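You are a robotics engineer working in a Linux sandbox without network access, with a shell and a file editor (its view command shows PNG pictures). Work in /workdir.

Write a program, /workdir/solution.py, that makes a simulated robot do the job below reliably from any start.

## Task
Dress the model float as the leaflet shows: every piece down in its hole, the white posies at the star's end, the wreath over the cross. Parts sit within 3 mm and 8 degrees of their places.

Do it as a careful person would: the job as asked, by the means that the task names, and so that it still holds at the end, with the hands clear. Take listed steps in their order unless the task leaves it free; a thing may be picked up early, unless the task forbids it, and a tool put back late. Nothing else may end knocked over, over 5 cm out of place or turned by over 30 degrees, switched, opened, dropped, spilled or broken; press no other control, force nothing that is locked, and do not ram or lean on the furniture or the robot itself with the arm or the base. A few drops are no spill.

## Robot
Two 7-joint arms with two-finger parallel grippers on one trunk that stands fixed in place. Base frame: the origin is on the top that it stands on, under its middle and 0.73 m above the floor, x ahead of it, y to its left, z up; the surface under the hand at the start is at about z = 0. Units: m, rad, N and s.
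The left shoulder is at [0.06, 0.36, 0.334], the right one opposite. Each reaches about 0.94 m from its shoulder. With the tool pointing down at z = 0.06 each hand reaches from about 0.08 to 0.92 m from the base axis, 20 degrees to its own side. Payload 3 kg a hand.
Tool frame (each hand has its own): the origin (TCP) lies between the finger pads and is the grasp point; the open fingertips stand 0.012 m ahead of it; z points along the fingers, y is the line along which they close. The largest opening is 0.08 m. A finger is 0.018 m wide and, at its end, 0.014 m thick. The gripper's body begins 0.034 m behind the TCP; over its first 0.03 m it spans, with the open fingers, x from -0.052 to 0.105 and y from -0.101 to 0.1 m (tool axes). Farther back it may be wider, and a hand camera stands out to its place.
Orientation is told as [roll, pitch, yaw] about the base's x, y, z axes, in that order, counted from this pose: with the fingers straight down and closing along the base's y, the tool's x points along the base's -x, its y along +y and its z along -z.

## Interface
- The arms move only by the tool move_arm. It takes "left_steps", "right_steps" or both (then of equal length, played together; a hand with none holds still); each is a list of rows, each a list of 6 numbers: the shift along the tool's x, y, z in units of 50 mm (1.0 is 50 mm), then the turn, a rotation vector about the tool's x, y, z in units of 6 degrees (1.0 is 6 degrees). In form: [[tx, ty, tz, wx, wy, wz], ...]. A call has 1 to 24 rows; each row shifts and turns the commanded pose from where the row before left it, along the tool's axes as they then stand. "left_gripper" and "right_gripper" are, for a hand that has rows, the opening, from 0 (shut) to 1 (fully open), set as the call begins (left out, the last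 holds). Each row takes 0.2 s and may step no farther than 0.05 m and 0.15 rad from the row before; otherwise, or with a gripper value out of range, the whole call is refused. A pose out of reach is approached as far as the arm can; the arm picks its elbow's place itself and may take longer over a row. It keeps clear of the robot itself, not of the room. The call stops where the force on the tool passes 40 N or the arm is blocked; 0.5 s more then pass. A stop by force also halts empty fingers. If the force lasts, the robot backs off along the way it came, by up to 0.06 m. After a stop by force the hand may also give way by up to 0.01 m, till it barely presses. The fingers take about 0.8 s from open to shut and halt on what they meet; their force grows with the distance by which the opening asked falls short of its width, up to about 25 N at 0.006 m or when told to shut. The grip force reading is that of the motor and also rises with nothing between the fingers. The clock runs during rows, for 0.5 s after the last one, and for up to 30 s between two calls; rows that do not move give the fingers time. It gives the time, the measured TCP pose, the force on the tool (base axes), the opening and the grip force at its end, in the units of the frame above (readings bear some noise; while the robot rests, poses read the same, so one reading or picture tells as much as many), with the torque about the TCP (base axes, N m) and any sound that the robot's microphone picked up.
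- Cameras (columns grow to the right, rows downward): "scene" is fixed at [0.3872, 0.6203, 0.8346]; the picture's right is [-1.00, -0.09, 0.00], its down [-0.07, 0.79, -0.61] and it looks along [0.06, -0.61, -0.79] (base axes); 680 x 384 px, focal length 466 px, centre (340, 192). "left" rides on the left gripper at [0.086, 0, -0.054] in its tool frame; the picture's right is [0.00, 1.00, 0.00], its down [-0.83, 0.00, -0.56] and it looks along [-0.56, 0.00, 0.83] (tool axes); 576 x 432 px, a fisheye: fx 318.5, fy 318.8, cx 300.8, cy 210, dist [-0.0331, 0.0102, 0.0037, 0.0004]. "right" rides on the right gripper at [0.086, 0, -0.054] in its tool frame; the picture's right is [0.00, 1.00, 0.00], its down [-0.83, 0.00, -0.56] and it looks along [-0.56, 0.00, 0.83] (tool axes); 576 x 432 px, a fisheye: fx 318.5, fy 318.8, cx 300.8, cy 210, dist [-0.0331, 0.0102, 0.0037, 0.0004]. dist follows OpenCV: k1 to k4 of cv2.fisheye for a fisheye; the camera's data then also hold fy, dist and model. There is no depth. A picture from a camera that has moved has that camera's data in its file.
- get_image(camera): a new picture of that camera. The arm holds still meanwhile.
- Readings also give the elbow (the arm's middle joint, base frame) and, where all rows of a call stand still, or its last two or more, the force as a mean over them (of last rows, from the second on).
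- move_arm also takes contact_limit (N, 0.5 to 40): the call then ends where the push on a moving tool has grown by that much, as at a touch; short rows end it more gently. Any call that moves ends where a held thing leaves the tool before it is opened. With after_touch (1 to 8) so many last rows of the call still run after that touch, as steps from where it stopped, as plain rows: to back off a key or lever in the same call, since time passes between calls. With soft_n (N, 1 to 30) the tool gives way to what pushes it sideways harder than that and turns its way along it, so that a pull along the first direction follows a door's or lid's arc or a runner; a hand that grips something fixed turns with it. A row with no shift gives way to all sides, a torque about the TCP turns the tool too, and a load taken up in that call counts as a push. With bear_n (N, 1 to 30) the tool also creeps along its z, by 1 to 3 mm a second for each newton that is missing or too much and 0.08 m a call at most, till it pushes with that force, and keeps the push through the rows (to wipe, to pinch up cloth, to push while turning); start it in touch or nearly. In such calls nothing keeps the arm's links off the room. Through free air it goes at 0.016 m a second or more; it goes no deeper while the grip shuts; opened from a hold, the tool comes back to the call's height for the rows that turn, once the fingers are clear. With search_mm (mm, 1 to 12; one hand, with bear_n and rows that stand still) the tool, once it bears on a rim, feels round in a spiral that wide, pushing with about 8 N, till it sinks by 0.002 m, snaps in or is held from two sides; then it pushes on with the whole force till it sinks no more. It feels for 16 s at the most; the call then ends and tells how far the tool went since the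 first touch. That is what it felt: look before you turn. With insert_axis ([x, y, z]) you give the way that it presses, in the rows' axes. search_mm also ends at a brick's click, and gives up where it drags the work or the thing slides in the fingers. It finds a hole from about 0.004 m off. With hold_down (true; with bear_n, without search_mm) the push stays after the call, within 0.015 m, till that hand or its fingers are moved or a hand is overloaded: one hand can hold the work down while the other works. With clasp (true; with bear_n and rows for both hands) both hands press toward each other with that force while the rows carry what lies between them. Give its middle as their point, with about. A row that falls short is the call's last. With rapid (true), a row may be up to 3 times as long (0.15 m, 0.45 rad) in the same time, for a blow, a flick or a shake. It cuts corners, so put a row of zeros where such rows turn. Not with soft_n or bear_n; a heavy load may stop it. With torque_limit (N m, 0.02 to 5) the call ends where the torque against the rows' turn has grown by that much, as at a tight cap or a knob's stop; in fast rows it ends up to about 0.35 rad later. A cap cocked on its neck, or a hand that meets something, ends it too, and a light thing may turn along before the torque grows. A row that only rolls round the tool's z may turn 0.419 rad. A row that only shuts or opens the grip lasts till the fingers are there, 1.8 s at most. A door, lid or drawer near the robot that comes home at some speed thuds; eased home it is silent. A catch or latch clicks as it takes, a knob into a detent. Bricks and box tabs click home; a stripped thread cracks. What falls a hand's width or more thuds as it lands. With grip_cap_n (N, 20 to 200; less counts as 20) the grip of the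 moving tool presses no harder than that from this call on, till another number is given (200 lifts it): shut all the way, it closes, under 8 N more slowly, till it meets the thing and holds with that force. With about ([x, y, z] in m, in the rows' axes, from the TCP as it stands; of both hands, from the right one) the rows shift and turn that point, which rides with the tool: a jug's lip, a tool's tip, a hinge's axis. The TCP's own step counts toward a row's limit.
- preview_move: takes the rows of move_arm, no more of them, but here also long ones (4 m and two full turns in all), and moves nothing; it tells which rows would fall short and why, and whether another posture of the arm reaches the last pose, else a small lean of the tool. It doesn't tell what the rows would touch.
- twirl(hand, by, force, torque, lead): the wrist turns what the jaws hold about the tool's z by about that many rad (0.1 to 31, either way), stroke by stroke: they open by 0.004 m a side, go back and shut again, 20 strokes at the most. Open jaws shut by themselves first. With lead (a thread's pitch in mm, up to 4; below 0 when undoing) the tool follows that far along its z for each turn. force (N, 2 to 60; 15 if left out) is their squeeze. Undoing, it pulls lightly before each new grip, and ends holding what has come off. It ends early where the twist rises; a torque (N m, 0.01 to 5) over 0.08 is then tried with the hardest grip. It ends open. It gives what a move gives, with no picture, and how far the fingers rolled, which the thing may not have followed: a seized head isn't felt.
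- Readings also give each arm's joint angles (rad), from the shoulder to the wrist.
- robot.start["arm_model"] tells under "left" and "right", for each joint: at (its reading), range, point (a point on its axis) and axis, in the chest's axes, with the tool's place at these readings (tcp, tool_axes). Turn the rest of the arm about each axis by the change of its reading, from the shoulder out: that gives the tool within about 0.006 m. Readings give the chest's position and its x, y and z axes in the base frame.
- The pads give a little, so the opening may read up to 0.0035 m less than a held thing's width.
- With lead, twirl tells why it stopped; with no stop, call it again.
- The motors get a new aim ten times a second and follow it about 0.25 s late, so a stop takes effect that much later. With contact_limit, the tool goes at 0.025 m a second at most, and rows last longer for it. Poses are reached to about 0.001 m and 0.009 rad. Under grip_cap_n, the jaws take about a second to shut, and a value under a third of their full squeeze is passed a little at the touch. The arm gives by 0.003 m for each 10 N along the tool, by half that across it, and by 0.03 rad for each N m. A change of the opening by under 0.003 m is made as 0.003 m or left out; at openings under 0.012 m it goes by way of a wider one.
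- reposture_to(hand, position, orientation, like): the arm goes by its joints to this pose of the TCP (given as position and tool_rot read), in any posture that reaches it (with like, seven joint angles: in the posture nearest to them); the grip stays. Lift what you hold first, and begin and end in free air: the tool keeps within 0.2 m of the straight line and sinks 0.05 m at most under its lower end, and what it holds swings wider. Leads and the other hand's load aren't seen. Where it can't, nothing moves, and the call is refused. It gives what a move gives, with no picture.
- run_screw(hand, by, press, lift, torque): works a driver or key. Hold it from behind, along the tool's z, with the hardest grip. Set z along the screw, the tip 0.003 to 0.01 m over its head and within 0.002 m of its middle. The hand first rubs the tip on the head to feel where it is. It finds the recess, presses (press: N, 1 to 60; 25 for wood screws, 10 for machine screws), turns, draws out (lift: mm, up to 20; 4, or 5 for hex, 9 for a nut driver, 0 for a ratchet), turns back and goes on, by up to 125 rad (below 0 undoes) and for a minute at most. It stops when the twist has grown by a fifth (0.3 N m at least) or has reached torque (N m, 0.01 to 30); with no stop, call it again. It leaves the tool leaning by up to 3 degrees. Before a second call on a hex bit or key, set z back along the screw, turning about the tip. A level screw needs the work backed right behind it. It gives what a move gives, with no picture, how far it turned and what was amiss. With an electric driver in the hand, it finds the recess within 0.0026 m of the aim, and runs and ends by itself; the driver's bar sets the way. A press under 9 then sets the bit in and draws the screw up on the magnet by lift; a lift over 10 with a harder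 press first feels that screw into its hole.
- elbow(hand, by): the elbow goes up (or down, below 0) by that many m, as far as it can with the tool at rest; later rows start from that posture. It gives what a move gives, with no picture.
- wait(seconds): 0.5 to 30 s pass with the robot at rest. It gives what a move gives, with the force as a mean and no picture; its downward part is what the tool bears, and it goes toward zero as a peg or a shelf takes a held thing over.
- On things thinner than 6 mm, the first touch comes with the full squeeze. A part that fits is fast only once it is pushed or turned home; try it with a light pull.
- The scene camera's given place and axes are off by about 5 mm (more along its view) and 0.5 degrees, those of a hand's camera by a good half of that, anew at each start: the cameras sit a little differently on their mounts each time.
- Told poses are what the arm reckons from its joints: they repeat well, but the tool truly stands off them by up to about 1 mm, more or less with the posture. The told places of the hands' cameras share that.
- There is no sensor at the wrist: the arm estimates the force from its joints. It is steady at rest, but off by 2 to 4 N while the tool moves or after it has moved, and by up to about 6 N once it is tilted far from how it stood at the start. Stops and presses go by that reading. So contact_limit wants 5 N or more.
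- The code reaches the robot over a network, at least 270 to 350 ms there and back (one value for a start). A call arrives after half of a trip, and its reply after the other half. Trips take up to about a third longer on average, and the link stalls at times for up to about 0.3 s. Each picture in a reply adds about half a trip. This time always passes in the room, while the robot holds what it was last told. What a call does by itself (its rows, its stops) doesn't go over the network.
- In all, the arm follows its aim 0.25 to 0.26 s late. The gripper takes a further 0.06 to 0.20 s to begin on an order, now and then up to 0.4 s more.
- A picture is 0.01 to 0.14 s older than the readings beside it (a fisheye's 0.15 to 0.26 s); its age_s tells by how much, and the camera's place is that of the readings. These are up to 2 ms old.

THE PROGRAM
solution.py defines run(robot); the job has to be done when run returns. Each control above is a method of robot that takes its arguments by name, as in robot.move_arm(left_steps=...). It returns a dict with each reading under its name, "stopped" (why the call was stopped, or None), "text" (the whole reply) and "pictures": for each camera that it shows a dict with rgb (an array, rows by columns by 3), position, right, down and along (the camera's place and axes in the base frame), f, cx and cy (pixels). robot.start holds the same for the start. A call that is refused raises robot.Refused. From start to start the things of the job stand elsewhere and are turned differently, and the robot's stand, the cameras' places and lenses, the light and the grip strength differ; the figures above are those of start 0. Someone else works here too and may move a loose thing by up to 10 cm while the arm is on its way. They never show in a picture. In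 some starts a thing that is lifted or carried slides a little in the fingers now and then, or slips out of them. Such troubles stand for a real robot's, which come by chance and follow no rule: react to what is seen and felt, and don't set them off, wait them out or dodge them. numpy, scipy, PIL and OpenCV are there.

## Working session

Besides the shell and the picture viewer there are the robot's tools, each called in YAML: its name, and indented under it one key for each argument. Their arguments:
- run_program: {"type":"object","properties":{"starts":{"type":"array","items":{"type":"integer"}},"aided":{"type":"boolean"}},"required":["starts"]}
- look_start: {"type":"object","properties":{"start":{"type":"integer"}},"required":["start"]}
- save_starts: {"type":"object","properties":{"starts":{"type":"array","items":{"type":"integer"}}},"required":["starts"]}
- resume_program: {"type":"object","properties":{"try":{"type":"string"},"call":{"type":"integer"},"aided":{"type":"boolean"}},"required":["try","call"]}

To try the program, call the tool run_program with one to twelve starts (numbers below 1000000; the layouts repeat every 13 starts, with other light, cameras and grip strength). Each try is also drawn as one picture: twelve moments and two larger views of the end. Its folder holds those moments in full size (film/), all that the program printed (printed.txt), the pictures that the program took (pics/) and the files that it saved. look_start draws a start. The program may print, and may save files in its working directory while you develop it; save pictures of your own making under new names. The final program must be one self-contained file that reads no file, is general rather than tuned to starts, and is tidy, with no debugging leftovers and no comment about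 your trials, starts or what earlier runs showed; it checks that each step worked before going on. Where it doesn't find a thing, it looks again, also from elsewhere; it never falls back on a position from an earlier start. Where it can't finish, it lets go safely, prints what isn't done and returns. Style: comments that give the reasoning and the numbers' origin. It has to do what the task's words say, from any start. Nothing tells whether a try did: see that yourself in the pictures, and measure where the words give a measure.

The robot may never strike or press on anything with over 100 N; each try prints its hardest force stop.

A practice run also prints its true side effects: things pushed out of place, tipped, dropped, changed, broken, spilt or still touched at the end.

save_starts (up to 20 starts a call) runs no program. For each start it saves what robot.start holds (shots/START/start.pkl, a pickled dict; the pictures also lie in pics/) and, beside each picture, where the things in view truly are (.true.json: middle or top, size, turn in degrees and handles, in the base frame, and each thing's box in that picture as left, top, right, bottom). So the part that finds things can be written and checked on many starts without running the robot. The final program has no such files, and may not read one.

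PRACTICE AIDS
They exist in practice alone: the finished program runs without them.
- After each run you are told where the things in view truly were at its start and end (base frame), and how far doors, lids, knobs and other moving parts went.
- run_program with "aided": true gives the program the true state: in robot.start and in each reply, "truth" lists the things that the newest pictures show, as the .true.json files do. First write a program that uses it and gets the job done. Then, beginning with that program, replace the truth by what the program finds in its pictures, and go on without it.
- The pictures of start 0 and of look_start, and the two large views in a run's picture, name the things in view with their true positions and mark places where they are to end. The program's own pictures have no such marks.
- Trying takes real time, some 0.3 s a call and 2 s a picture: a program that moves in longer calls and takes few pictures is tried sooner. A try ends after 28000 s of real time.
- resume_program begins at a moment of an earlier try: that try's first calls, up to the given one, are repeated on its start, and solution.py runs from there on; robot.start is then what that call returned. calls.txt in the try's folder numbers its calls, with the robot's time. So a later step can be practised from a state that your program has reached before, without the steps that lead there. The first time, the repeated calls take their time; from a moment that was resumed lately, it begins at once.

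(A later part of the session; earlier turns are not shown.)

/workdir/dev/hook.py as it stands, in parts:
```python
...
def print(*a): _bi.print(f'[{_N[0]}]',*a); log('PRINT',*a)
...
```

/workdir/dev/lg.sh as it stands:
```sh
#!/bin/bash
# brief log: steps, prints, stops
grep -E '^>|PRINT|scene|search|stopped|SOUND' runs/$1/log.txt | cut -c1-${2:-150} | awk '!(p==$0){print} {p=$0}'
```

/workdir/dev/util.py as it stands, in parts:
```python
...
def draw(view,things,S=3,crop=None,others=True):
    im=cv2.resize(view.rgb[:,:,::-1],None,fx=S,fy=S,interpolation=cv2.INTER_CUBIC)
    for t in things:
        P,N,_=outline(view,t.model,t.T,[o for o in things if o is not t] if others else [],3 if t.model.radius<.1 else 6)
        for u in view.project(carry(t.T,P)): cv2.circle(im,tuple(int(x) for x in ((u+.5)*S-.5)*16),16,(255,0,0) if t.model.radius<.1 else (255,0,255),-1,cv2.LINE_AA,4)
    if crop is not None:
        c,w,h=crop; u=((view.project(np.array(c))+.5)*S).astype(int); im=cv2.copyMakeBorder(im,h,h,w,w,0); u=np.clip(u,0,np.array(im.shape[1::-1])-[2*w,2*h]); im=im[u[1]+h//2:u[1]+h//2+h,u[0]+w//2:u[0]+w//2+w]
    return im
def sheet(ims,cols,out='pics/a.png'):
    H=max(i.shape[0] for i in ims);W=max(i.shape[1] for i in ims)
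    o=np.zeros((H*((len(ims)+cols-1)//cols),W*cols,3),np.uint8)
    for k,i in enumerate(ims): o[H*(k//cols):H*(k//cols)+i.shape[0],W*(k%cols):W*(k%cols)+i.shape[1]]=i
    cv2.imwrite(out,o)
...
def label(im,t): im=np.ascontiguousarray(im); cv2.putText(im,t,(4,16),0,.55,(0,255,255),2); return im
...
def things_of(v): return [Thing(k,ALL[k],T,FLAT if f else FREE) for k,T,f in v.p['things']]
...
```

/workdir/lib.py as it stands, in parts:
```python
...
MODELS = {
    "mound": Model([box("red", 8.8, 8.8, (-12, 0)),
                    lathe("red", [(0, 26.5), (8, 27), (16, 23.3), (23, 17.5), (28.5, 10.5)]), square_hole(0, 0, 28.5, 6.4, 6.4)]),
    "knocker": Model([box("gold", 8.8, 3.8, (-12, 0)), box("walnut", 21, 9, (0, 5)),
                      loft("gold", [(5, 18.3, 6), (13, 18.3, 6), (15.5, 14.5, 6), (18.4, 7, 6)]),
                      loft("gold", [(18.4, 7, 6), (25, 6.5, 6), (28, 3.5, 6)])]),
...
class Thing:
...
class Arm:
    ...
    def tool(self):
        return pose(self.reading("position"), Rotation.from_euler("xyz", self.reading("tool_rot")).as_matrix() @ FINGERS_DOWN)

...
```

```bash
cd /workdir; sed -n 60,118p runs/015_start8/log.txt | cut -c1-330
```

```text
      fit confirm board n16 s0.87 w0.91 d[ 0.3 -0.4  0. ] r[ 0.  0. -0.] 
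      fit confirm float n387 s0.86 w0.86 d[-0.1  0.1  0. ] r[ 0. -0. -0.] true-err [-1.2 -1.6  0. ]
      fit confirm board n84 s0.76 w0.78 d[ 0.  -0.7 -0. ] r[-0.   0.  -0.1] 
      fit confirm board n53 s0.83 w0.85 d[ 0.3 -0.6 -0. ] r[-0.  0.  0.] 
  mount [ 1.  -2.5 -0.4] [-0.15 -0.01  0.02]
  scene float [421.  -5.] -50.6 boards 2 seated 0 missing {} odd ['mound[ 56. 168.  22.]', 'white posy[ 748. -220.   12.]', 'pink posy[ 653. -296.   12.]', 'knocker[555. -54.   9.]'] cpu 30
  chose <mound [ 56. 168.  22.] right head14 m2.0 tilt50 op61 sk0 ptilt34> 2.3s
> take <mound [ 56. 168.  22.] right head14 m2.0 tilt50 op61 sk0 ptilt34> 
    [66] t140 l move n22 [401.8 520.5 378.9] q [ 0.1 -0.6 -0.5  2.5 -0.3  1.2 -0.2] F [-0. -0. -0.] w80.1   
    [67] t144 l repo n0 [565.7 597.4 396.9] q [ 1.5  0.  -1.9  1.9  0.   1.3 -0.8] F [-1. -0. -0.] w80.1   
    [69] t150 r move n24 grip=1.0 [366.5  37.8 232.4] q [ 0.4  0.   0.5  2.3  0.1  0.8 -1.5] F [-1. -1.  0.] w80.1   
    [71] t153 r move n10 grip=1.0 [125.  169.7 156. ] q [ 0.7  0.3  0.7  2.3 -0.1  0.7 -1.7] F [ 1.  0. -1.] w80.1   
    [72] look right v019
      fit confirm board n73 s0.83 w0.84 d[ 0.3  0.5 -0. ] r[ 0. -0.  0.] 
      fit measure lantern n191 s0.75 w0.73 d[-0.9  0.7  0. ] r[0.  0.  0.2] 
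      fit measure mound n109 s0.58 w0.55 d[-0.1  0.8  0. ] r[ 0.   0.  -8.3] 
  chose  2.6s
PRINT Setback: seen from near by, the mound can't be got at.
  chose <knocker [555. -54.   9.] right foot-2 m3.0 tilt23 op49 sk2 ptilt97> 5.2s
> take <knocker [555. -54.   9.] right foot-2 m3.0 tilt23 op49 sk2 ptilt97> 
    [73] t166 l repo n0 [400.1 519.9 379.3] q [-0.4 -0.6 -0.1  2.5 -0.   1.2 -0.4] F [-0.  1. -0.] w80.1   
    NOPATH right [125. 170. 156.] [567. -68. 141.]
    [74] t167 r move n5 [125.5 169.5 160.5] q [ 0.7  0.3  0.7  2.3 -0.1  0.7 -1.7] F [ 0.  0. -0.] w80.1   
PRINT Setback: the right hand didn't get to its aim: it can't get there from its posture.
  chose <knocker [555. -54.   9.] right foot-2 m3.0 tilt20 op49 sk1 ptilt97> 5.8s
> take <knocker [555. -54.   9.] right foot-2 m3.0 tilt20 op49 sk1 ptilt97> 
    NOPATH right [126. 170. 160.] [566. -68. 141.]
    [75] t175 r move n4 [125.5 169.6 160.6] q [ 0.7  0.3  0.7  2.3 -0.1  0.7 -1.7] F [ 0.  0. -0.] w80.1   
PRINT Setback: the right hand didn't get to its aim: it can't get there from its posture.
  chose <knocker [555. -54.   9.] right foot-2 m2.0 tilt23 op51 sk6 ptilt97> 5.3s
> take <knocker [555. -54.   9.] right foot-2 m2.0 tilt23 op51 sk6 ptilt97> 
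    NOPATH right [126. 170. 161.] [566. -69. 141.]
    [76] t182 r move n4 [125.5 169.6 160.6] q [ 0.7  0.3  0.7  2.3 -0.1  0.7 -1.7] F [ 0.  0. -0.] w80.1   
PRINT Setback: the right hand didn't get to its aim: it can't get there from its posture.
> survey
    NOPATH right [126. 170. 161.] [ 400. -520.  380.]
    [77] t183 r move n4 [125.5 169.6 160.6] q [ 0.7  0.3  0.7  2.3 -0.1  0.7 -1.7] F [ 1.  0. -0.] w80.1   
    NOPATH right [126. 170. 161.] [ 400. -520.  380.]
    [78] t184 r move n4 [125.5 169.6 160.6] q [ 0.7  0.3  0.7  2.3 -0.1  0.7 -1.7] F [ 0. -0. -0.] w80.1   
    NOPATH right [126. 170. 161.] [ 400. -520.  380.]
    [79] t186 r move n4 [125.5 169.6 160.6] q [ 0.7  0.3  0.7  2.3 -0.1  0.7 -1.7] F [ 0.  0. -0.] w80.1   
    NOPATH right [126. 170. 161.] [ 400. -520.  380.]
    [80] t187 r move n4 [125.5 169.6 160.6] q [ 0.7  0.3  0.7  2.3 -0.1  0.7 -1.7] F [ 0.  0. -0.] w80.1   
    NOPATH right [126. 170. 161.] [ 400. -520.  380.]
    [81] t189 r move n4 [125.5 169.6 160.6] q [ 0.7  0.3  0.7  2.3 -0.1  0.7 -1.7] F [0. 0. 0.] w80.1   
    NOPATH right [126. 170. 161.] [ 400. -520.  380.]
    [82] t190 r move n4 [125.5 169.6 160.6] q [ 0.7  0.3  0.7  2.3 -0.1  0.7 -1.7] F [ 1.  0. -0.] w80.1   
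    NOPATH right [126. 170. 161.] [ 687. -269.  297.]
    [83] t192 r move n4 [125.5 169.6 160.6] q [ 0.7  0.3  0.7  2.3 -0.1  0.7 -1.7] F [ 1.  0. -0.] w80.1   
    NOPATH right [126. 170. 161.] [ 696. -149.  300.]
    [84] t193 r move n4 [125.5 169.6 160.6] q [ 0.7  0.3  0.7  2.3 -0.1  0.7 -1.7] F [ 0.  0. -0.] w80.1   
    NOPATH right [126. 170. 161.] [ 581. -407.  297.]
    [85] t194 r move n4 [125.5 169.6 160.6] q [ 0.7  0.3  0.7  2.3 -0.1  0.7 -1.7] F [ 1. -0. -0.] w80.1   
    NOPATH right [126. 170. 161.] [436.  -9. 300.]
    [86] t196 r move n4 [125.5 169.6 160.6] q [ 0.7  0.3  0.7  2.3 -0.1  0.7 -1.7] F [ 0.  0. -0.] w80.1   
    NOPATH right [126. 170. 161.] [457.  31. 297.]
    [87] t197 r move n4 [125.5 169.6 160.6] q [ 0.7  0.3  0.7  2.3 -0.1  0.7 -1.7] F [ 0.  0. -0.] w80.1   
    NOPATH right [126. 170. 161.] [450. -25. 297.]
    [88] t199 r move n4 [125.5 169.6 160.6] q [ 0.7  0.3  0.7  2.3 -0.1  0.7 -1.7] F [ 0. -0. -0.] w80.1   
```

```bash
cd /workdir; grep -h PREVIEW runs/015_*/log.txt | sed -E 's/^ *\[[0-9]+\] //; s/[0-9.]+/N/g' | cut -c1-260 | sort | uniq -c | sort -rn | head -30; grep -h PRINT runs/015_*/log.txt | cut -c1-150 | sed -E 's/[0-9.]+/N/g'| sort | uniq -c | sort -rn | head -40
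```

```text
     34 PREVIEW right hand would fall short: row N, N, N, N, N, N (row N: the arm would meet the other arm; short by N m and N rad; another posture of the arm reaches the last pose)
      6 PREVIEW right hand would fall short: row N, N, N, N, N, N, N (row N: the arm would meet the other arm; short by N m and N rad; another posture of the arm reaches the last pose)
      3 PREVIEW right hand would fall short: row N, N, N, N, N (row N: the arm would meet the other arm; short by N m and N rad; another posture of the arm reaches the last pose)
      3 PREVIEW left hand would fall short: row N, N, N, N, N, N, N, N (row N: the arm would meet the robot's body; short by N m and N rad; another posture of the arm reaches the last pose)
      2 PREVIEW right hand would fall short: row N, N, N, N, N, N, N, N (row N: the arm would meet the other arm; short by N m and N rad; another posture of the arm reaches the last pose)
      2 PREVIEW left hand would fall short: row N, N, N, N, N, N, N (row N: the arm would meet the robot's body; short by N m and N rad; another posture of the arm reaches the last pose)
      1 PREVIEW right hand would fall short: row N, N, N, N, N, N, N, N, N, N, N, N, N, N (row N: the arm would meet the other arm; short by N m and N rad; another posture of the arm reaches the last pose)
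      1 PREVIEW right hand would fall short: row N, N, N, N, N, N, N, N, N (row N: the arm would meet the other arm; short by N m and N rad; another posture of the arm reaches the last pose)
      1 PREVIEW right hand would fall short: row N, N, N, N (row N: the arm would meet the other arm; short by N m and N rad; no clear posture reaches the last pose from here; it does with the tool turned by [N, N, -N] rad about the base axes)
      1 PREVIEW left hand would fall short: row N, N, N, N, N, N, N, N, N (row N: the arm would meet the robot's body; short by N m and N rad; another posture of the arm reaches the last pose)
      1 PREVIEW left hand would fall short: row N, N, N, N, N, N (row N: the arm would meet the other arm; short by N m and N rad; another posture of the arm reaches the last pose)
      1 PREVIEW left hand would fall short: row N (row N: the arm would meet the robot's body; short by N m and N rad; another posture of the arm reaches the last pose)
    106 PRINT Setback: there is no room to lay the knocker downN
     81 PRINT Setback: the left arm's order was refused: it found no way there; nothing movedN
     22 PRINT Setback: the left camera can't be brought over that spotN
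     17 PRINT Setback: the right hand didn't get to its aim: it can't get there from its postureN
     15 PRINT Setback: there is no room to lay the pink posy downN
      8 PRINT Setback: there is no room to lay the white posy downN
      8 PRINT Setback: the right arm's order was refused: it found no way there; nothing movedN
      6 PRINT Setback: there is no room to lay the mound downN
      5 PRINT Setback: the mound doesn't go into its placeN
      5 PRINT Setback: the fingers didn't close on the mound as they shouldN
      4 PRINT Setback: the right hand didn't get to its aim: stopped in row N (right hand): the held thing left the tool; the commanded pose is now the measur
      3 PRINT Setback: the mound has slipped out of the fingersN
      3 PRINT Setback: the left hand didn't get to its aim: stopped in row N (left hand): the held thing left the tool; the commanded pose is now the measured
      2 PRINT Setback: the right hand didn't get to its aim: stopped in row N (right hand): the held thing left the tool; the commanded pose is now the measu
      2 PRINT Setback: the fingers didn't close on the white posy as they shouldN
      1 PRINT Setback: the right hand didn't get to its aim: stopped in row N (left hand): the held thing left the tool; the commanded pose is now the measure
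      1 PRINT Setback: the right camera can't be brought over that spotN
      1 PRINT Setback: the left hand didn't get to its aim: stopped in row N (left hand): the held thing left the tool; the commanded pose is now the measure
      1 PRINT Setback: the left hand didn't get to its aim: it can't get there from its postureN
      1 PRINT Setback: the hand met something on its way to the candlestickN
      1 PRINT Setback: the float isn't where it wasN
      1 PRINT Setback: the fingers didn't close on the candlestick as they shouldN
      1 PRINT Setback: the candlestick doesn't go into its placeN
      1 PRINT Setback: seen from near by, the mound can't be got atN
      1 PRINT Setback: seen from near by, the lantern can't be got atN
      1 PRINT Setback: seen from near by, the knocker can't be got atN
      1 PRINT Not in place: knocker, candlestick, candlestick, candlestick, candlestick, white posy, white posy, pink posy, pink posy, lantern, lantern, lante
      1 PRINT END cpu N rss N MB t N
```

```bash
cd /workdir; dev/lg.sh 015_start0 170 | head -90
```

```text
> survey
> tune right 
> tune left 
  scene float [446. -22.] 135.7 boards 2 seated 0 missing {} odd ['pink posy[ 662. -345.   12.]', 'lantern[252. 103.  33.]'] cpu 26
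> take <knocker [629. -65.  28.] right head23 m9.0 tilt0 op19 sk0 ptilt0> 
> lay_down right
    [87] t179 r move n2 cont=6 [ 490.8 -480.2   34.5] q [-0.3  0.4 -0.   2.5  0.4  0.4  0.6] F [0. 1. 1.] w12.0 stopped in row 2 (right hand): TOUCH  
> search [ 490. -480.   23.] 
  searched: missing {} ['knocker[ 490. -473.   20.] 0.70']
> take <knocker [ 490. -473.   20.] right head23 m9.0 tilt10 op19 sk0 ptilt0> 
> seat right knocker@[   0. -127.] 
    [111] t224 r move n24 [ 489.8 -473.5  272.1] q [-0.2 -0.2 -0.1  2.4  0.1  1.   0.9] F [ 2.  1. -1.] w0.0 stopped in row 6 (right hand): the held thing left the tool  
PRINT Setback: the right hand didn't get to its aim: stopped in row 6 (right hand): the held thing left the tool; the commanded pose is now the measured one.
> survey
  scene float [447. -22.] 135.7 boards 2 seated 0 missing {} odd ['pink posy[ 661. -345.   12.]', 'knocker[ 452. -398.    9.]', 'lantern[252. 103.  32.]FREE'] cpu 20
> take <mound [140.  97.  28.] right head14 m9.0 tilt0 op61 sk0 ptilt0> 
> lay_down right
> search [ 550. -420.   22.] 
  searched: missing {} ['mound[ 550. -420.   21.]FREE 0.82']
> take <mound [ 550. -420.   21.] right head14 m9.0 tilt1 op61 sk0 ptilt1> 
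> lay_down right
    [213] t431 r move n3 cont=6 [ 550.4 -421.1   32.2] q [-0.1  0.5 -0.   2.4 -0.1  0.3  0.3] F [2. 1. 1.] w52.4 stopped in row 3 (right hand): TOUCH  
> search [ 550. -420.   25.] 
  searched: missing {} ['mound[ 551. -420.   22.]FREE 0.83']
> take <mound [ 551. -420.   22.] right head14 m9.0 tilt1 op61 sk0 ptilt1> 
PRINT Setback: the fingers didn't close on the mound as they should.
> survey
  scene float [446. -23.] 137.0 boards 2 seated 0 missing {} odd ['lantern[252. 103.  33.]FREE', 'pink posy[ 662. -345.   12.]', 'knocker[ 451. -399.    9.]'] cpu 16
> take <mound [ 531. -497.   20.] right head14 m9.0 tilt0 op61 sk0 ptilt0> 
> lay_down right
    [303] t604 r move n1 cont=6 [ 512.2 -460.1   25.9] q [-0.5  0.4  0.2  2.4 -0.4  0.4 -0.6] F [1. 1. 0.] w53.2 stopped in row 1 (right hand): TOUCH  
> search [ 510. -460.   23.] 
  searched: missing {} ['knocker[ 452. -398.    9.] 0.67', 'mound[ 510. -461.   21.]FREE 0.83']
> take <mound [ 510. -461.   21.] right head14 m9.0 tilt20 op61 sk0 ptilt0> 
> lay_down right
    [341] t724 r move n2 cont=6 [ 470.4 -499.8   27.8] q [-0.7  0.5  0.4  2.3 -0.2  0.8  0.3] F [1. 1. 0.] w53.2 stopped in row 2 (right hand): TOUCH  
> search [ 471. -500.   24.] 
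  searched: missing {} ['mound[ 469. -498.   21.]FREE 0.83']
> take <mound [ 469. -498.   21.] right head14 m9.0 tilt20 op61 sk0 ptilt0> 
> lay_down right
    [379] t849 r move n2 cont=6 [ 470.1 -500.4   28.1] q [-0.8  0.5  0.4  2.3 -0.3  0.8  0.2] F [1. 1. 3.] w53.2 stopped in row 2 (right hand): TOUCH  
> search [ 470. -500.   24.] 
  searched: missing {} ['mound[ 468. -498.   20.]FREE 0.86']
> take <mound [ 468. -498.   20.] right head14 m9.0 tilt20 op61 sk0 ptilt0> 
> lay_down right
    [417] t975 r move n1 cont=6 [ 468.6 -499.3   27. ] q [-1.   0.5  0.5  2.5  0.2  0.4  0.9] F [2. 1. 1.] w52.9 stopped in row 1 (right hand): TOUCH  
> search [ 469. -500.   23.] 
  searched: missing {} ['mound[ 470. -496.   21.]FREE 0.82']
> take <mound [ 470. -496.   21.] right head14 m9.0 tilt20 op61 sk0 ptilt0> 
> lay_down right
    [451] t1091 r move n2 cont=6 [ 508.7 -460.7   27.7] q [-0.9  0.5  0.5  2.4  0.3  0.4  0.9] F [1. 2. 2.] w52.9 stopped in row 2 (right hand): TOUCH  
> search [ 510. -460.   24.] 
  searched: missing {} ['knocker[ 451. -399.    9.] 0.67', 'mound[ 510. -458.   21.]FREE 0.82']
> take <mound [ 510. -458.   21.] right head14 m9.0 tilt20 op61 sk0 ptilt0> 
> lay_down right
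    [487] t1208 r move n2 cont=6 [ 512.  -462.4   27.4] q [-1.   0.7  0.7  2.2 -0.5  0.9  0.5] F [3. 1. 2.] w52.9 stopped in row 2 (right hand): TOUCH  
> search [ 510. -460.   24.] 
  searched: missing {} ['knocker[ 452. -398.    9.] 0.67', 'mound[ 510. -459.   21.]FREE 0.83']
> take <mound [ 510. -459.   21.] right head14 m9.0 tilt20 op61 sk0 ptilt1> 
> lay_down right
    [529] t1344 r move n1 cont=6 [ 530.3 -441.6   27.4] q [-0.5  0.5  0.2  2.4  0.9  0.4  0.9] F [4. 2. 1.] w53.2 stopped in row 1 (right hand): TOUCH  
> search [ 530. -439.   23.] 
  searched: missing {} ['knocker[ 452. -398.    9.] 0.67', 'mound[ 533. -438.   21.]FREE 0.84']
> take <mound [ 533. -438.   21.] right head14 m9.0 tilt0 op61 sk0 ptilt0> 
> lay_down right
    [567] t1413 r move n1 cont=6 [ 530.5 -439.5   27.5] q [-0.4  0.5  0.2  2.4 -0.3  0.4  0. ] F [1. 2. 1.] w52.6 stopped in row 1 (right hand): TOUCH  
> search [ 530. -439.   23.] 
  searched: missing {} ['knocker[ 452. -399.    9.] 0.67', 'mound[ 529. -438.   21.]FREE 0.82']
> take <mound [ 529. -438.   21.] right head14 m9.0 tilt20 op61 sk0 ptilt0> 
    [596] t1490 r move n6 [ 529.5 -439.6   59.1] q [-0.7  0.4  0.5  2.4 -0.4  0.4 -2. ] F [2. 2. 3.] w20.2 stopped in row 6 (right hand): the held thing left the tool  
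> seat right mound@[0. 0.] 
PRINT Setback: the mound has slipped out of the fingers.
> survey
  scene float [447. -22.] 135.5 boards 2 seated 0 missing {} odd ['lantern[252. 103.  32.]FREE', 'pink posy[ 662. -345.   12.]', 'knocker[ 452. -399.    9.]', 'mound[ 533
> take <mound [ 533. -454.   22.] right head14 m9.0 tilt24 op61 sk0 ptilt34> 
> lay_down right
> search [ 550. -420.   21.] 
  searched: missing {} ['mound[ 553. -419.   21.]FREE 0.83']
> take <mound [ 553. -419.   21.] right head14 m9.0 tilt1 op61 sk0 ptilt1> 
> seat right mound@[0. 0.] 
> lay_down right
PRINT Setback: the float isn't where it was.
> survey
    [705] t1710 r move n24 [ 424.3 -516.2  381.3] q [-0.3 -0.5 -0.1  2.4 -0.   1.2 -0.7] F [1. 2. 0.] w0.0 stopped in row 23 (right hand): the held thing left the tool  
PRINT Setback: the right hand didn't get to its aim: stopped in row 23 (right hand): the held thing left the tool; the commanded pose is now the measured one.
> survey
  scene float [446. -22.] 135.9 boards 2 seated 0 missing {} odd ['pink posy[ 662. -345.   12.]', 'lantern[252. 103.  32.]FREE', 'knocker[ 452. -398.    9.]', 'mound[ 448
> take <mound [ 448. -587.   22.] right head14 m9.0 tilt25 op61 sk0 ptilt67> 
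PRINT Setback: the fingers didn't close on the mound as they should.
> survey
```

```bash
cd /workdir; dev/lg.sh 015_start5 170 | head -120
```

```text
> survey
> tune right 
> tune left 
  scene float [384. -37.] 130.4 boards 2 seated 0 missing {} odd ['white posy[ 656. -314.   12.]', 'pink posy[ 787. -205.   12.]', 'knocker[548. -67.   9.]', 'lantern[105
> take <mound [168.  95.  28.] right head14 m9.0 tilt0 op61 sk0 ptilt0> 
> lay_down right
    [90] t189 r move n2 cont=6 [ 469.8 -478.1   27. ] q [-0.5  0.4  0.1  2.6 -0.5  0.2 -0.6] F [0. 0. 2.] w53.2 stopped in row 2 (right hand): TOUCH  
> search [ 470. -481.   23.] 
  searched: missing {} ['mound[ 467. -482.   22.]FREE 0.88']
> take <mound [ 467. -482.   22.] right head14 m9.0 tilt1 op61 sk0 ptilt1> 
> lay_down right
    [124] t255 r move n24 [ 467.8 -482.4  235.3] q [-0.7 -0.2  0.4  2.6  0.1  0.8 -0.4] F [0. 0. 1.] w0.0 stopped in row 6 (right hand): the held thing left the tool  
PRINT Setback: the right hand didn't get to its aim: stopped in row 6 (right hand): the held thing left the tool; the commanded pose is now the measured one.
> survey
  scene float [384. -38.] 130.8 boards 2 seated 0 missing {} odd ['white posy[ 656. -314.   12.]', 'knocker[547. -67.   9.]', 'pink posy[ 787. -205.   12.]', 'lantern[105
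> take <mound [ 466. -627.   22.] right head14 m9.0 tilt21 op61 sk0 ptilt34> 
    [174] t383 r move n6 [ 471.8 -625.3   58.7] q [-0.6  0.5 -0.   2.1 -0.1  0.9 -1.3] F [-0.  0.  0.] w32.0 stopped in row 6 (right hand): the held thing left the tool  
> lay_down right
PRINT Setback: the mound has slipped out of the fingers.
> survey
  scene float [382. -39.] 129.6 boards 2 seated 0 missing {} odd ['pink posy[ 787. -206.   12.]', 'white posy[ 656. -314.   12.]', 'knocker[547. -67.   9.]', 'lantern[105
> take <mound [ 466. -626.   20.] right head14 m9.0 tilt0 op61 sk0 ptilt0> 
> seat right mound@[0. 0.] 
    [243] t517 r move n6 cont=6 [384.  -37.4 134.9] q [ 0.2  0.1  0.5  2.5 -0.2  0.5 -0.5] F [ 0. -1.  1.] w53.0 stopped in row 4 (right hand): TOUCH  
PRINT Setback: the mound doesn't go into its place.
> seat right mound@[0. 0.] 
    [251] t546 r move n8 [384.4 -37.3 155.3] q [ 0.2  0.1  0.5  2.5 -0.1  0.6 -0.5] F [-1.  0. -0.] w18.0 stopped in row 8 (right hand): the held thing left the tool  
PRINT Setback: the right hand didn't get to its aim: stopped in row 8 (right hand): the held thing left the tool; the commanded pose is now the measured one.
> survey
    [290] t611 r move n14 [444.3 -38.3 332.7] q [ 0.2 -0.1  0.6  2.1 -0.2  1.2 -0.9] F [-0. -2. -1.] w0.0 stopped in row 14 (right hand): the held thing left the tool  
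PRINT Setback: the right hand didn't get to its aim: stopped in row 14 (right hand): the held thing left the tool; the commanded pose is now the measured one.
> survey
  scene float [383. -38.] 130.2 boards 2 seated 0 missing {} odd ['white posy[ 656. -314.   12.]', 'pink posy[ 787. -206.   12.]', 'knocker[548. -66.   9.]', 'lantern[105
> take <mound [ 491. -124.   26.] right head14 m4.5 tilt15 op61 sk0 ptilt61> 
    [350] t732 r move n1 grip=0.0 [ 501.9 -136.5   39.2] q [0.1 0.5 0.3 2.3 0.2 0.4 1. ] F [ 1.  0. -1.] w0.0 stopped in row 1 (right hand): the held thing left the tool 
PRINT Setback: the fingers didn't close on the mound as they should.
> survey
  scene float [382. -36.] 130.3 boards 2 seated 0 missing {} odd ['pink posy[ 787. -206.   12.]', 'white posy[ 656. -314.   12.]', 'knocker[547. -66.   9.]', 'lantern[105
> take <mound [ 479. -120.   26.] right head14 m3.0 tilt21 op62 sk5 ptilt29> 
PRINT Setback: the fingers didn't close on the mound as they should.
> survey
  scene float [381. -36.] 130.2 boards 2 seated 0 missing {} odd ['pink posy[ 787. -205.   12.]', 'white posy[ 656. -314.   12.]', 'knocker[547. -67.   9.]', 'mound[ 484.
> take <mound [ 484. -122.   27.] right head14 m2.0 tilt27 op61 sk0 ptilt27> 
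> seat right mound@[0. 0.] 
    [478] t989 r move n2 cont=6 [380.6 -34.2 151.7] q [ 0.2  0.1  0.7  2.5 -0.8  0.8 -0.7] F [ 0. -1.  0.] w51.7 stopped in row 2 (right hand): TOUCH  
    [480] t992 r move n8 cont=6 [379.3 -34.4 151.9] q [ 0.2  0.1  0.7  2.4 -0.8  0.9 -0.6] F [-0. -3.  0.] w51.7 stopped in row 3 (right hand): TOUCH  
PRINT Setback: the mound doesn't go into its place.
> survey
  scene float [382. -35.] 130.4 boards 2 seated 0 missing {} odd ['white posy[ 656. -314.   12.]', 'lantern[105. 230.   9.]FREE', 'knocker[548. -66.   9.]', 'pink posy[ 7
> seat right mound@[0. 0.] 
    [533] t1106 r move n2 cont=6 [380.4 -34.5 149.9] q [ 0.2  0.1  0.7  2.5 -0.8  0.8 -0.7] F [ 0. -1. -0.] w51.7 stopped in row 2 (right hand): TOUCH  
    [535] t1109 r move n7 cont=6 [380.4 -34.9 149.9] q [ 0.2  0.1  0.7  2.5 -0.8  0.8 -0.7] F [-1. -1.  1.] w51.7 stopped in row 3 (right hand): TOUCH  
PRINT Setback: the mound doesn't go into its place.
> seat right mound@[0. 0.] 
    [547] t1143 r move n6 cont=6 [380.9 -33.6 147.3] q [ 0.2  0.1  0.7  2.5 -0.8  0.8 -0.7] F [ 1. -3.  0.] w52.0 stopped in row 3 (right hand): TOUCH  
PRINT Setback: the mound doesn't go into its place.
> lay_down right
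    [558] t1186 r move n11 cont=6 [ 407.  -503.5   39.5] q [-0.5  0.3  0.2  2.6  1.7  0.3  0.6] F [-1. -1.  2.] w52.0 stopped in row 11 (right hand): TOUCH  
> search [ 411. -500.   32.] 
  searched: missing {} ['mound[ 411. -502.   22.] 0.64']
> take <candlestick [ 577. -381.   26.] right head31 m9.0 tilt0 op25 sk0 ptilt0> 
> seat right candlestick@[-34. -72.] 
    [589] t1244 r move n6 cont=6 [459.3 -14.2 139.3] q [ 0.2  0.3  0.5  2.3 -0.2  0.6 -0.8] F [ 1. -2.  1.] w19.2 stopped in row 6 (right hand): TOUCH  
> take <candlestick [ 671. -210.   34.] right head31 m9.0 tilt0 op25 sk0 ptilt0> 
> seat right candlestick@[ 34. -72.] 
    [612] t1284 r move n6 cont=6 [414.8  37.8 139. ] q [ 0.3  0.3  0.5  2.3 -0.3  0.6 -0.5] F [ 0. -3.  2.] w19.2 stopped in row 6 (right hand): TOUCH  
> take <candlestick [262. 193.  34.] right head31 m9.0 tilt0 op25 sk0 ptilt0> 
> seat right candlestick@[-34.  72.] 
    [637] t1328 r move n6 cont=6 [ 349.8 -106.5  139.4] q [ 0.3 -0.1  0.4  2.8  0.1  0.5 -0.2] F [ 1. -2.  1.] w19.5 stopped in row 6 (right hand): TOUCH  
> take <candlestick [217. 236.  34.] right head31 m9.0 tilt0 op25 sk0 ptilt0> 
> seat right candlestick@[34. 72.] 
    [662] t1372 r move n6 cont=6 [305.8 -55.4 149.2] q [ 0.5 -0.1  0.4  2.8  0.1  0.5 -0.4] F [ 0. -1.  0.] w18.2 stopped in row 4 (right hand): TOUCH  
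> take <pink posy [308. 244.  43.] right head45 m9.0 tilt0 op36 sk0 ptilt0> 
> seat right pink posy@[-83.  46.] 
    [688] t1436 r move n6 cont=6 [ 400.7 -128.6  125.3] q [ 0.4  0.   0.2  2.7  0.1  0.4 -0.2] F [ 2. -3.  1.] w27.5 stopped in row 6 (right hand): TOUCH  
> take <white posy [263. 286.  43.] right head45 m9.0 tilt0 op36 sk0 ptilt0> 
> seat right white posy@[-83. -46.] 
> take <white posy [ 657. -314.   12.] right head45 m9.0 tilt35 op36 sk0 ptilt85> 
> seat right white posy@[ 83. -46.] 
    [740] t1526 r move n6 cont=6 [364.7  62.3 128.2] q [ 0.5  0.9  0.7  1.5 -0.6  1.9 -3.1] F [ 2. -1. -0.] w28.0 stopped in row 6 (right hand): TOUCH  
> take <pink posy [ 787. -205.   12.] right foot17 m9.0 tilt6 op30 sk0 ptilt85> 
> hand_over right  
> lay_down left
> search [611.  40.  23.] 
  searched: missing {} ['pink posy[596.  -2.  12.] 0.64']
> take <pink posy [596.  -2.  12.] right foot17 m6.0 tilt14 op29 sk0 ptilt85> 
> hand_over right  
> lay_down left
> search [610.  40.  22.] 
  searched: missing {} ['pink posy[600.  44.  12.] 0.67']
> take <pink posy [600.  44.  12.] right foot17 m9.0 tilt11 op30 sk0 ptilt85> 
> hand_over right  
> lay_down left
> search [609.  39.  24.] 
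  searched: missing {} ['pink posy[602.  33.  12.] 0.69']
> take <pink posy [602.  33.  12.] right foot17 m9.0 tilt11 op30 sk0 ptilt85> 
> lay_down right
> search [ 529. -440.   13.] 
  searched: missing {} ['pink posy[ 529. -441.   12.]FREE 0.74']
> take <pink posy [ 529. -441.   12.] right foot17 m9.0 tilt1 op30 sk0 ptilt89> 
> hand_over right  
> lay_down left
> search [610.  40.  25.] 
  searched: missing {} ['pink posy[617.   6.  12.] 0.67']
> take <pink posy [617.   6.  12.] right foot17 m6.0 tilt11 op30 sk0 ptilt85> 
> hand_over right  
> lay_down left
> search [610.  40.  22.] 
  searched: missing {} ['pink posy[622.  49.  12.] 0.68']
> take <pink posy [622.  49.  12.] right head45 m6.0 tilt35 op36 sk0 ptilt85> 
> seat right pink posy@[83. 46.] 
    [1082] t2222 r move n6 cont=6 [296.2   2.3 129.4] q [ 0.4  0.6  0.7  1.9 -0.3  1.7 -3. ] F [ 2. -3.  1.] w27.8 stopped in row 6 (right hand): TOUCH  
> take <lantern [ 619. -253.   53.] right head50 m9.0 tilt0 op35 sk0 ptilt0> 
> seat right lantern@[ -83. -127.] 
    [1106] t2263 r move n6 cont=6 [532.3 -15.1 129.6] q [ 0.2  0.4  0.5  2.1 -0.3  0.7 -2.2] F [ 1. -2.  2.] w25.7 stopped in row 6 (right hand): TOUCH  
> take <lantern [ 575. -211.   53.] right head50 m6.0 tilt0 op35 sk0 ptilt0> 
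> seat right lantern@[  83. -127.] 
    [1130] t2303 r move n6 cont=6 [425.1 109.3 129.9] q [ 0.5  0.5  0.4  2.  -0.3  0.7 -0.5] F [ 3. -3.  2.] w26.0 stopped in row 6 (right hand): TOUCH  
> take <lantern [213. 144.  53.] right head50 m9.0 tilt0 op35 sk0 ptilt0> 
> seat right lantern@[ 83. 127.] 
```

```bash
cd /workdir; awk '/^> take <knocker \[629/{f=1} f{print; n++} n>75{exit}' runs/015_start0/log.txt | cut -c1-200
```

```text
> take <knocker [629. -65.  28.] right head23 m9.0 tilt0 op19 sk0 ptilt0> 
    [68] t141 l move n22 [399.1 520.4 380.5] q [ 0.2 -0.7 -0.5  2.5 -0.3  1.3 -0.1] F [ 1. -1. -1.] w80.1   
    [69] t142 l repo n0 [400.  519.9 379.8] q [-0.4 -0.6 -0.1  2.5 -0.   1.2 -0.4] F [3. 0. 1.] w80.1   
    [71] t149 r move n24 grip=1.0 [ 642.8 -180.4  208.8] q [ 0.1  0.3  0.3  2.  -0.3  0.8 -1.4] F [ 1. -1. -1.] w80.1   
    [73] t151 r move n6 grip=1.0 [635.4 -72.1 141.7] q [ 0.2  0.5  0.3  1.9 -0.5  0.8 -1.6] F [ 1. -1. -0.] w80.1   
    [74] look right v019
      fit confirm float n249 s0.56 w0.50 d[ 1.6 -0.5 -0. ] r[0. 0. 0.] true-err [1.3 1.4 0. ]
      fit confirm board n80 s0.69 w0.69 d[ 1.6 -0.4  0. ] r[-0.  0.  0.] 
      fit measure white posy n63 s0.74 w0.75 d[-1.8  0.8 -0. ] r[-0.  -0.   1.2] true-err [ 0.1  3.2 -0.8]
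      fit measure lantern n136 s0.49 w0.53 d[-1.8 -1.4  0. ] r[ 0.   0.  -0.4] true-err [-0.5  0.6 -0.5]
      fit measure candlestick n90 s0.60 w0.62 d[-0.6  0.1 -0. ] r[-0.  -0.   0.1] true-err [0.6 2.  0. ]
      fit measure taper n44 s0.87 w0.89 d[-2.7 -0.7  0. ] r[-0.  -0.  -2.3] true-err [-1.   1.4 -1.3]
      fit measure taper n45 s0.84 w0.86 d[-1.2  0.2  0. ] r[-0.   0.   1.3] true-err [ 0.4  2.2 -1.3]
      fit measure knocker n127 s0.69 w0.70 d[-0.8  0.   0. ] r[ 0.   0.  -0.5] true-err [ 1.2  2.2 -1. ]
  chose <knocker [630. -66.  28.] right head23 m9.0 tilt0 op19 sk0 ptilt0> 1.3s
    [76] t156 r move n8 grip=0.24 [630.1 -65.6  98.8] q [ 0.1  0.6  0.4  1.8 -0.3  0.7 -1.7] F [ 0.  0. -0.] w18.8   
    [77] look right v020
      fit confirm float n160 s0.47 w0.45 d[ 0.1 -2.  -0. ] r[0.  0.  0.4] true-err [ 1.4 -0.5  0. ]
      fit confirm board n70 s0.63 w0.57 d[0.  0.2 0. ] r[-0.   0.   0.1] 
      fit measure white posy n60 s0.71 w0.73 d[-0.3 -0.1  0. ] r[-0.  -0.  -0.3] true-err [-0.2  3.4 -0.8]
      fit measure lantern n179 s0.48 w0.51 d[-2.7 -2.   0. ] r[0.  0.  1.4] true-err [-1.3  0.1 -0.5]
      fit measure candlestick n89 s0.60 w0.62 d[-0.1 -0.3 -0. ] r[-0. -0. -0.] true-err [0.6 2.  0. ]
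      fit measure taper n93 s0.83 w0.85 d[-0.4 -0.3  0. ] r[-0.  -0.  -6.1] true-err [-1.4  1.2 -1.3]
      fit measure taper n104 s0.77 w0.72 d[-0.2 -0.1  0. ] r[-0.   0.  -0.3] true-err [ 0.2  2.2 -1.3]
      fit measure knocker n153 s0.63 w0.63 d[-0.2  0.1  0. ] r[-0.   0.   0.1] true-err [ 0.9  2.5 -1. ]
    [78] t160 r move n4 cont=6 [630.5 -65.2  42.8] q [ 0.1  0.8  0.3  1.8 -0.4  0.6 -1.6] F [1. 1. 0.] w18.8   
    [79] t162 r move n1 grip=0.0 [630.4 -65.2  42.4] q [ 0.1  0.8  0.3  1.8 -0.4  0.6 -1.6] F [1. 1. 0.] w12.0   
    [80] t164 r move n6 [629.8 -65.2  72.4] q [ 0.1  0.7  0.4  1.8 -0.4  0.7 -1.6] F [ 1.  0. -1.] w12.0   
    [81] look right v021
      fit find_load knocker n107 s0.50 w0.49 d[2.2 0.4 1.8] r[ 3.2 -3.2 -2.1] true-err [0.9 1.3 0.8]
      load knocker [ 0.  -1.8 19.6] [ 0.1   0.01 -0.99] s0.63
> lay_down right
    [83] t171 r move n20 [ 499.6 -509.1  271.6] q [-0.3 -0.2  0.   2.4 -0.2  0.9 -1.3] F [ 1. -0. -1.] w12.0   
    [84] look right v022
      fit find_load knocker n106 s0.76 w0.76 d[-0.5  2.2  0.2] r[ 2.1  1.6 -0.4] true-err [1.6 2.2 2.5]
      load knocker [-2.  -0.1 19. ] [ 0.13 -0.03 -0.99] s0.76
      fit confirm float n100 s0.61 w0.63 d[-0.2  0.1  0. ] r[ 0.   0.  -0.7] true-err [ 1.2 -0.4  0. ]
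      fit confirm board n26 s0.58 w0.68 d[-4.5  5.2  0. ] r[-0.   0.  -1.6] 
      fit confirm board n11 s0.90 w0.95 d[ 0.4  0.  -0. ] r[-0.  -0.  -0.1] 
    [86] t178 r move n24 [ 490.9 -480.3   52. ] q [-0.2  0.3 -0.   2.5  0.3  0.4  0.7] F [ 1.  1. -1.] w12.0   
    [87] t179 r move n2 cont=6 [ 490.8 -480.2   34.5] q [-0.3  0.4 -0.   2.5  0.4  0.4  0.6] F [0. 1. 1.] w12.0 stopped in row 2 (right hand): TOUCH  
    [88] t181 r move n1 grip=0.24 [ 490.9 -480.2   34.5] q [-0.3  0.4 -0.   2.5  0.4  0.4  0.6] F [0. 1. 0.] w19.0   
    [89] t183 r move n7 [ 490.1 -480.3   74.2] q [-0.2  0.3 -0.   2.5  0.3  0.5  0.7] F [ 2.  1. -1.] w19.0   
> search [ 490. -480.   23.] 
    [90] t186 r move n6 [ 490.3 -479.   304.9] q [-0.2 -0.2 -0.1  2.4  0.1  1.1  0.9] F [ 1.  1. -0.] w19.0   
    [92] t188 r move n7 grip=1.0 [ 495.5 -427.8  287.6] q [-0.2 -0.2 -0.   2.5  0.3  1.   1.3] F [-0.  2.  1.] w80.1   
    [93] look right v023
    [95] t194 r move n18 grip=1.0 [ 521.6 -488.3  191.6] q [-0.2  0.3 -0.1  2.   0.   1.4 -0. ] F [1. 2. 1.] w80.1   
    [96] look right v024
    [98] t199 r move n18 grip=1.0 [ 467.5 -527.1  288. ] q [-0.2 -0.2 -0.1  2.5 -0.3  1.  -1.2] F [ 2. -1.  1.] w80.1   
    [99] look right v025
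      fit confirm float n66 s0.63 w0.66 d[ 1.1  0.6 -0. ] r[ 0.  -0.  -0.2] true-err [2.3 0.1 0. ]
      fit confirm board n149 s0.75 w0.72 d[ 1.4  1.7 -0. ] r[ 0.   0.  -0.6] 
      fit confirm board n8 s0.80 w0.87 d[1.  1.1 0. ] r[-0.   0.  -0.3] 
  searched: missing {} ['knocker[ 490. -473.   20.] 0.70']
  chose <knocker [ 490. -473.   20.] right head23 m9.0 tilt10 op19 sk0 ptilt0> 2.2s
> take <knocker [ 490. -473.   20.] right head23 m9.0 tilt10 op19 sk0 ptilt0> 
    [101] t209 r move n22 grip=1.0 [ 498.4 -485.4  194.1] q [-0.3  0.1 -0.1  2.2  0.3  1.2  0.4] F [2. 2. 1.] w80.1   
    [102] look right v026
      fit confirm board n37 s0.66 w0.73 d[0.4 0.3 0. ] r[-0. -0. -0.] 
      fit measure knocker n123 s0.77 w0.73 d[ 0.   0.1 -0. ] r[ 0.  -0.  -0.3] true-err [ 1.1  1.9 -1. ]
  chose <knocker [ 490. -473.   20.] right head23 m9.0 tilt10 op19 sk0 ptilt0> 0.8s
    [104] t214 r move n10 grip=0.24 [ 492.  -477.    89.4] q [-0.2  0.2 -0.1  2.5  0.3  0.5  0.7] F [ 1.  1. -1.] w18.8   
    [105] look right v027
      fit confirm board n14 s0.75 w0.83 d[0.3 0.3 0. ] r[-0.  0. -0.] 
      fit measure knocker n155 s0.73 w0.63 d[-0.1 -0.5 -0. ] r[-0.   0.   0.1] true-err [ 1.   1.3 -1. ]
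    [106] t217 r move n4 cont=6 [ 490.1 -474.2   35.8] q [-0.2  0.4 -0.   2.5  0.4  0.4  0.6] F [1. 0. 2.] w18.8   
    [107] t219 r move n1 grip=0.0 [ 489.9 -474.2   35.4] q [-0.2  0.4 -0.   2.5  0.4  0.4  0.6] F [1. 0. 2.] w12.0   
    [108] t221 r move n6 [ 490.1 -473.8   65.3] q [-0.2  0.3 -0.1  2.5  0.4  0.5  0.6] F [ 1.  2. -1.] w12.0   
    [109] look right v028
      fit find_load knocker n97 s0.69 w0.65 d[1.  0.6 1.8] r[ 0.9 -2.1  0.7] true-err [0.9 1.2 0.7]
      load knocker [-3.   1.4 21.4] [ 0.17 -0.04 -0.98] s0.69
> seat right knocker@[   0. -127.] 
    [111] t224 r move n24 [ 489.8 -473.5  272.1] q [-0.2 -0.2 -0.1  2.4  0.1  1.   0.9] F [ 2.  1. -1.] w0.0 stopped in row 6 (right hand): the held thing left the tool  
PRINT Setback: the right hand didn't get to its aim: stopped in row 6 (right hand): the held thing left the tool; the commanded pose is now the measured one.
> survey
```

```bash
cd /workdir; grep -hE '^      load ' runs/015_*/log.txt | awk '{k=$2; if(k=="white"||k=="pink")k=k"posy"; s=substr($NF,2); n[k]++; b=int(s*10); h[k,b]++} END{for(k in n){printf "%s n=%d: ",k,n[k]; for(b=0;b<10;b++)printf "%d ",h[k,b]; print ""}}'
```

```text
lantern n=173: 0 0 0 0 1 37 91 43 1 0 
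whiteposy n=86: 0 0 0 0 0 5 17 40 24 0 
candlestick n=75: 0 0 0 0 0 2 19 41 13 0 
mound n=195: 0 0 0 2 21 46 58 63 3 2 
pinkposy n=194: 0 0 0 0 0 2 17 130 45 0 
knocker n=774: 0 0 0 0 0 5 54 421 293 1 
```

```bash
cd /workdir; export OMP_NUM_THREADS=1 OPENBLAS_NUM_THREADS=1; awk '/^> take <mound/{f=1} f{print; n++} n>34{exit}' runs/015_start5/log.txt | grep -v 'confirm\|measure [^m]' | cut -c1-200; python - <<'E'
from dev.util import *
v=rv('015_start0',21); print([t for t in v.p['truth'] if 'knock' in t['name']])
E
```

```text
> take <mound [168.  95.  28.] right head14 m9.0 tilt0 op61 sk0 ptilt0> 
    [68] t140 l move n22 [398.4 519.1 380.7] q [ 0.1 -0.7 -0.5  2.5 -0.3  1.3 -0.2] F [ 1. -1.  0.] w80.0   
    [69] t142 l repo n0 [566.3 597.6 396.8] q [ 1.2 -0.1 -1.6  1.9 -0.1  1.3 -0.7] F [-1. -0.  2.] w80.0   
    [71] t149 r move n24 grip=1.0 [382.2 -30.9 214.5] q [ 0.4 -0.1  0.4  2.5 -0.2  0.7 -1.3] F [ 0. -3.  0.] w80.0   
    [73] t152 r move n10 grip=1.0 [177.8  95.4 143.5] q [ 0.7  0.1  0.7  2.5 -0.4  0.5 -1.5] F [-2. -1.  0.] w80.0   
    [74] look right v019
      fit measure mound n125 s0.70 w0.68 d[-0.8  0.8  0. ] r[-0.   0.  -0.2] 
  chose <mound [168.  95.  28.] right head14 m9.0 tilt0 op61 sk0 ptilt0> 1.8s
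    [76] t157 r move n8 grip=0.76 [167.4  94.8  88.1] q [ 0.6  0.3  0.7  2.5 -0.5  0.4 -1.5] F [ 2. -2. -0.] w61.0   
    [77] look right v020
      fit measure mound n169 s0.61 w0.58 d[-0.3  0.1  0. ] r[ 0.   0.  -0.3] 
    [78] t161 r move n4 cont=6 [168.1  95.3  34.7] q [ 0.7  0.5  0.5  2.4 -0.7  0.4 -1.3] F [ 2. -0.  0.] w61.0   
    [79] t163 r move n1 grip=0.0 [167.9  95.2  34.7] q [ 0.7  0.5  0.5  2.4 -0.7  0.4 -1.3] F [ 2. -0.  1.] w53.2   
    [80] t165 r move n6 [167.2  95.3  64.6] q [ 0.7  0.4  0.6  2.5 -0.6  0.4 -1.4] F [ 0. -4. -0.] w53.2   
    [81] look right v021
      fit find_load mound n202 s0.59 w0.53 d[ 1.  -0.5  2.1] r[-0.3  3.4 -0.9] 
      load mound [ 0.1  0.5 12.6] [ 0.06 -0.   -1.  ] s0.59
> lay_down right
    [82] t170 l repo n0 [399.7 520.1 380.1] q [-0.4 -0.6 -0.1  2.5 -0.   1.2 -0.4] F [0. 0. 1.] w80.0   
    [84] t177 r move n24 [ 469.1 -369.3  326.5] q [-0.2 -0.4  0.2  2.5 -0.   1.1 -1. ] F [-1.  0. -1.] w53.2   
    [86] t182 r move n17 [ 461.7 -468.4  193.3] q [-0.5  0.1  0.2  2.3  0.1  1.2  0.2] F [ 0. -2. -1.] w53.2   
[{'name': 'brass knocker', 'centre': [0.631, -0.066, 0.059], 'size': [0.042, 0.018, 0.041], 'yaw': 134.0, 'tilt': 0, 'foot_top_z': [0.038, 0.079]}]
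```

```bash
cd /workdir; export OMP_NUM_THREADS=1 OPENBLAS_NUM_THREADS=1; python - <<'E'
from dev.util import *
ims=[]
for run,n in (('015_start5',19),('015_start5',20),('015_start5',21),('015_start0',20),('015_start0',21),('015_start0',22)):
    v=rv(run,n); nx=rv(run,n+1)
    if v.p['load']: k,T,G=nx.p['load'] or v.p['load']; t=Thing(k,MODELS[k],v.tool@T)
    else:
        k='mound' if '5'==run[-1] else 'knocker'; t=[x for x in things_of(v) if x.kind==k][0]
    ims.append(label(draw(v,[],3,(t.centre,500,400)),f'{run} {n}')); ims.append(draw(v,[t],3,(t.centre,500,400)))
sheet(ims,4)
E
```

```text
(no output)
```

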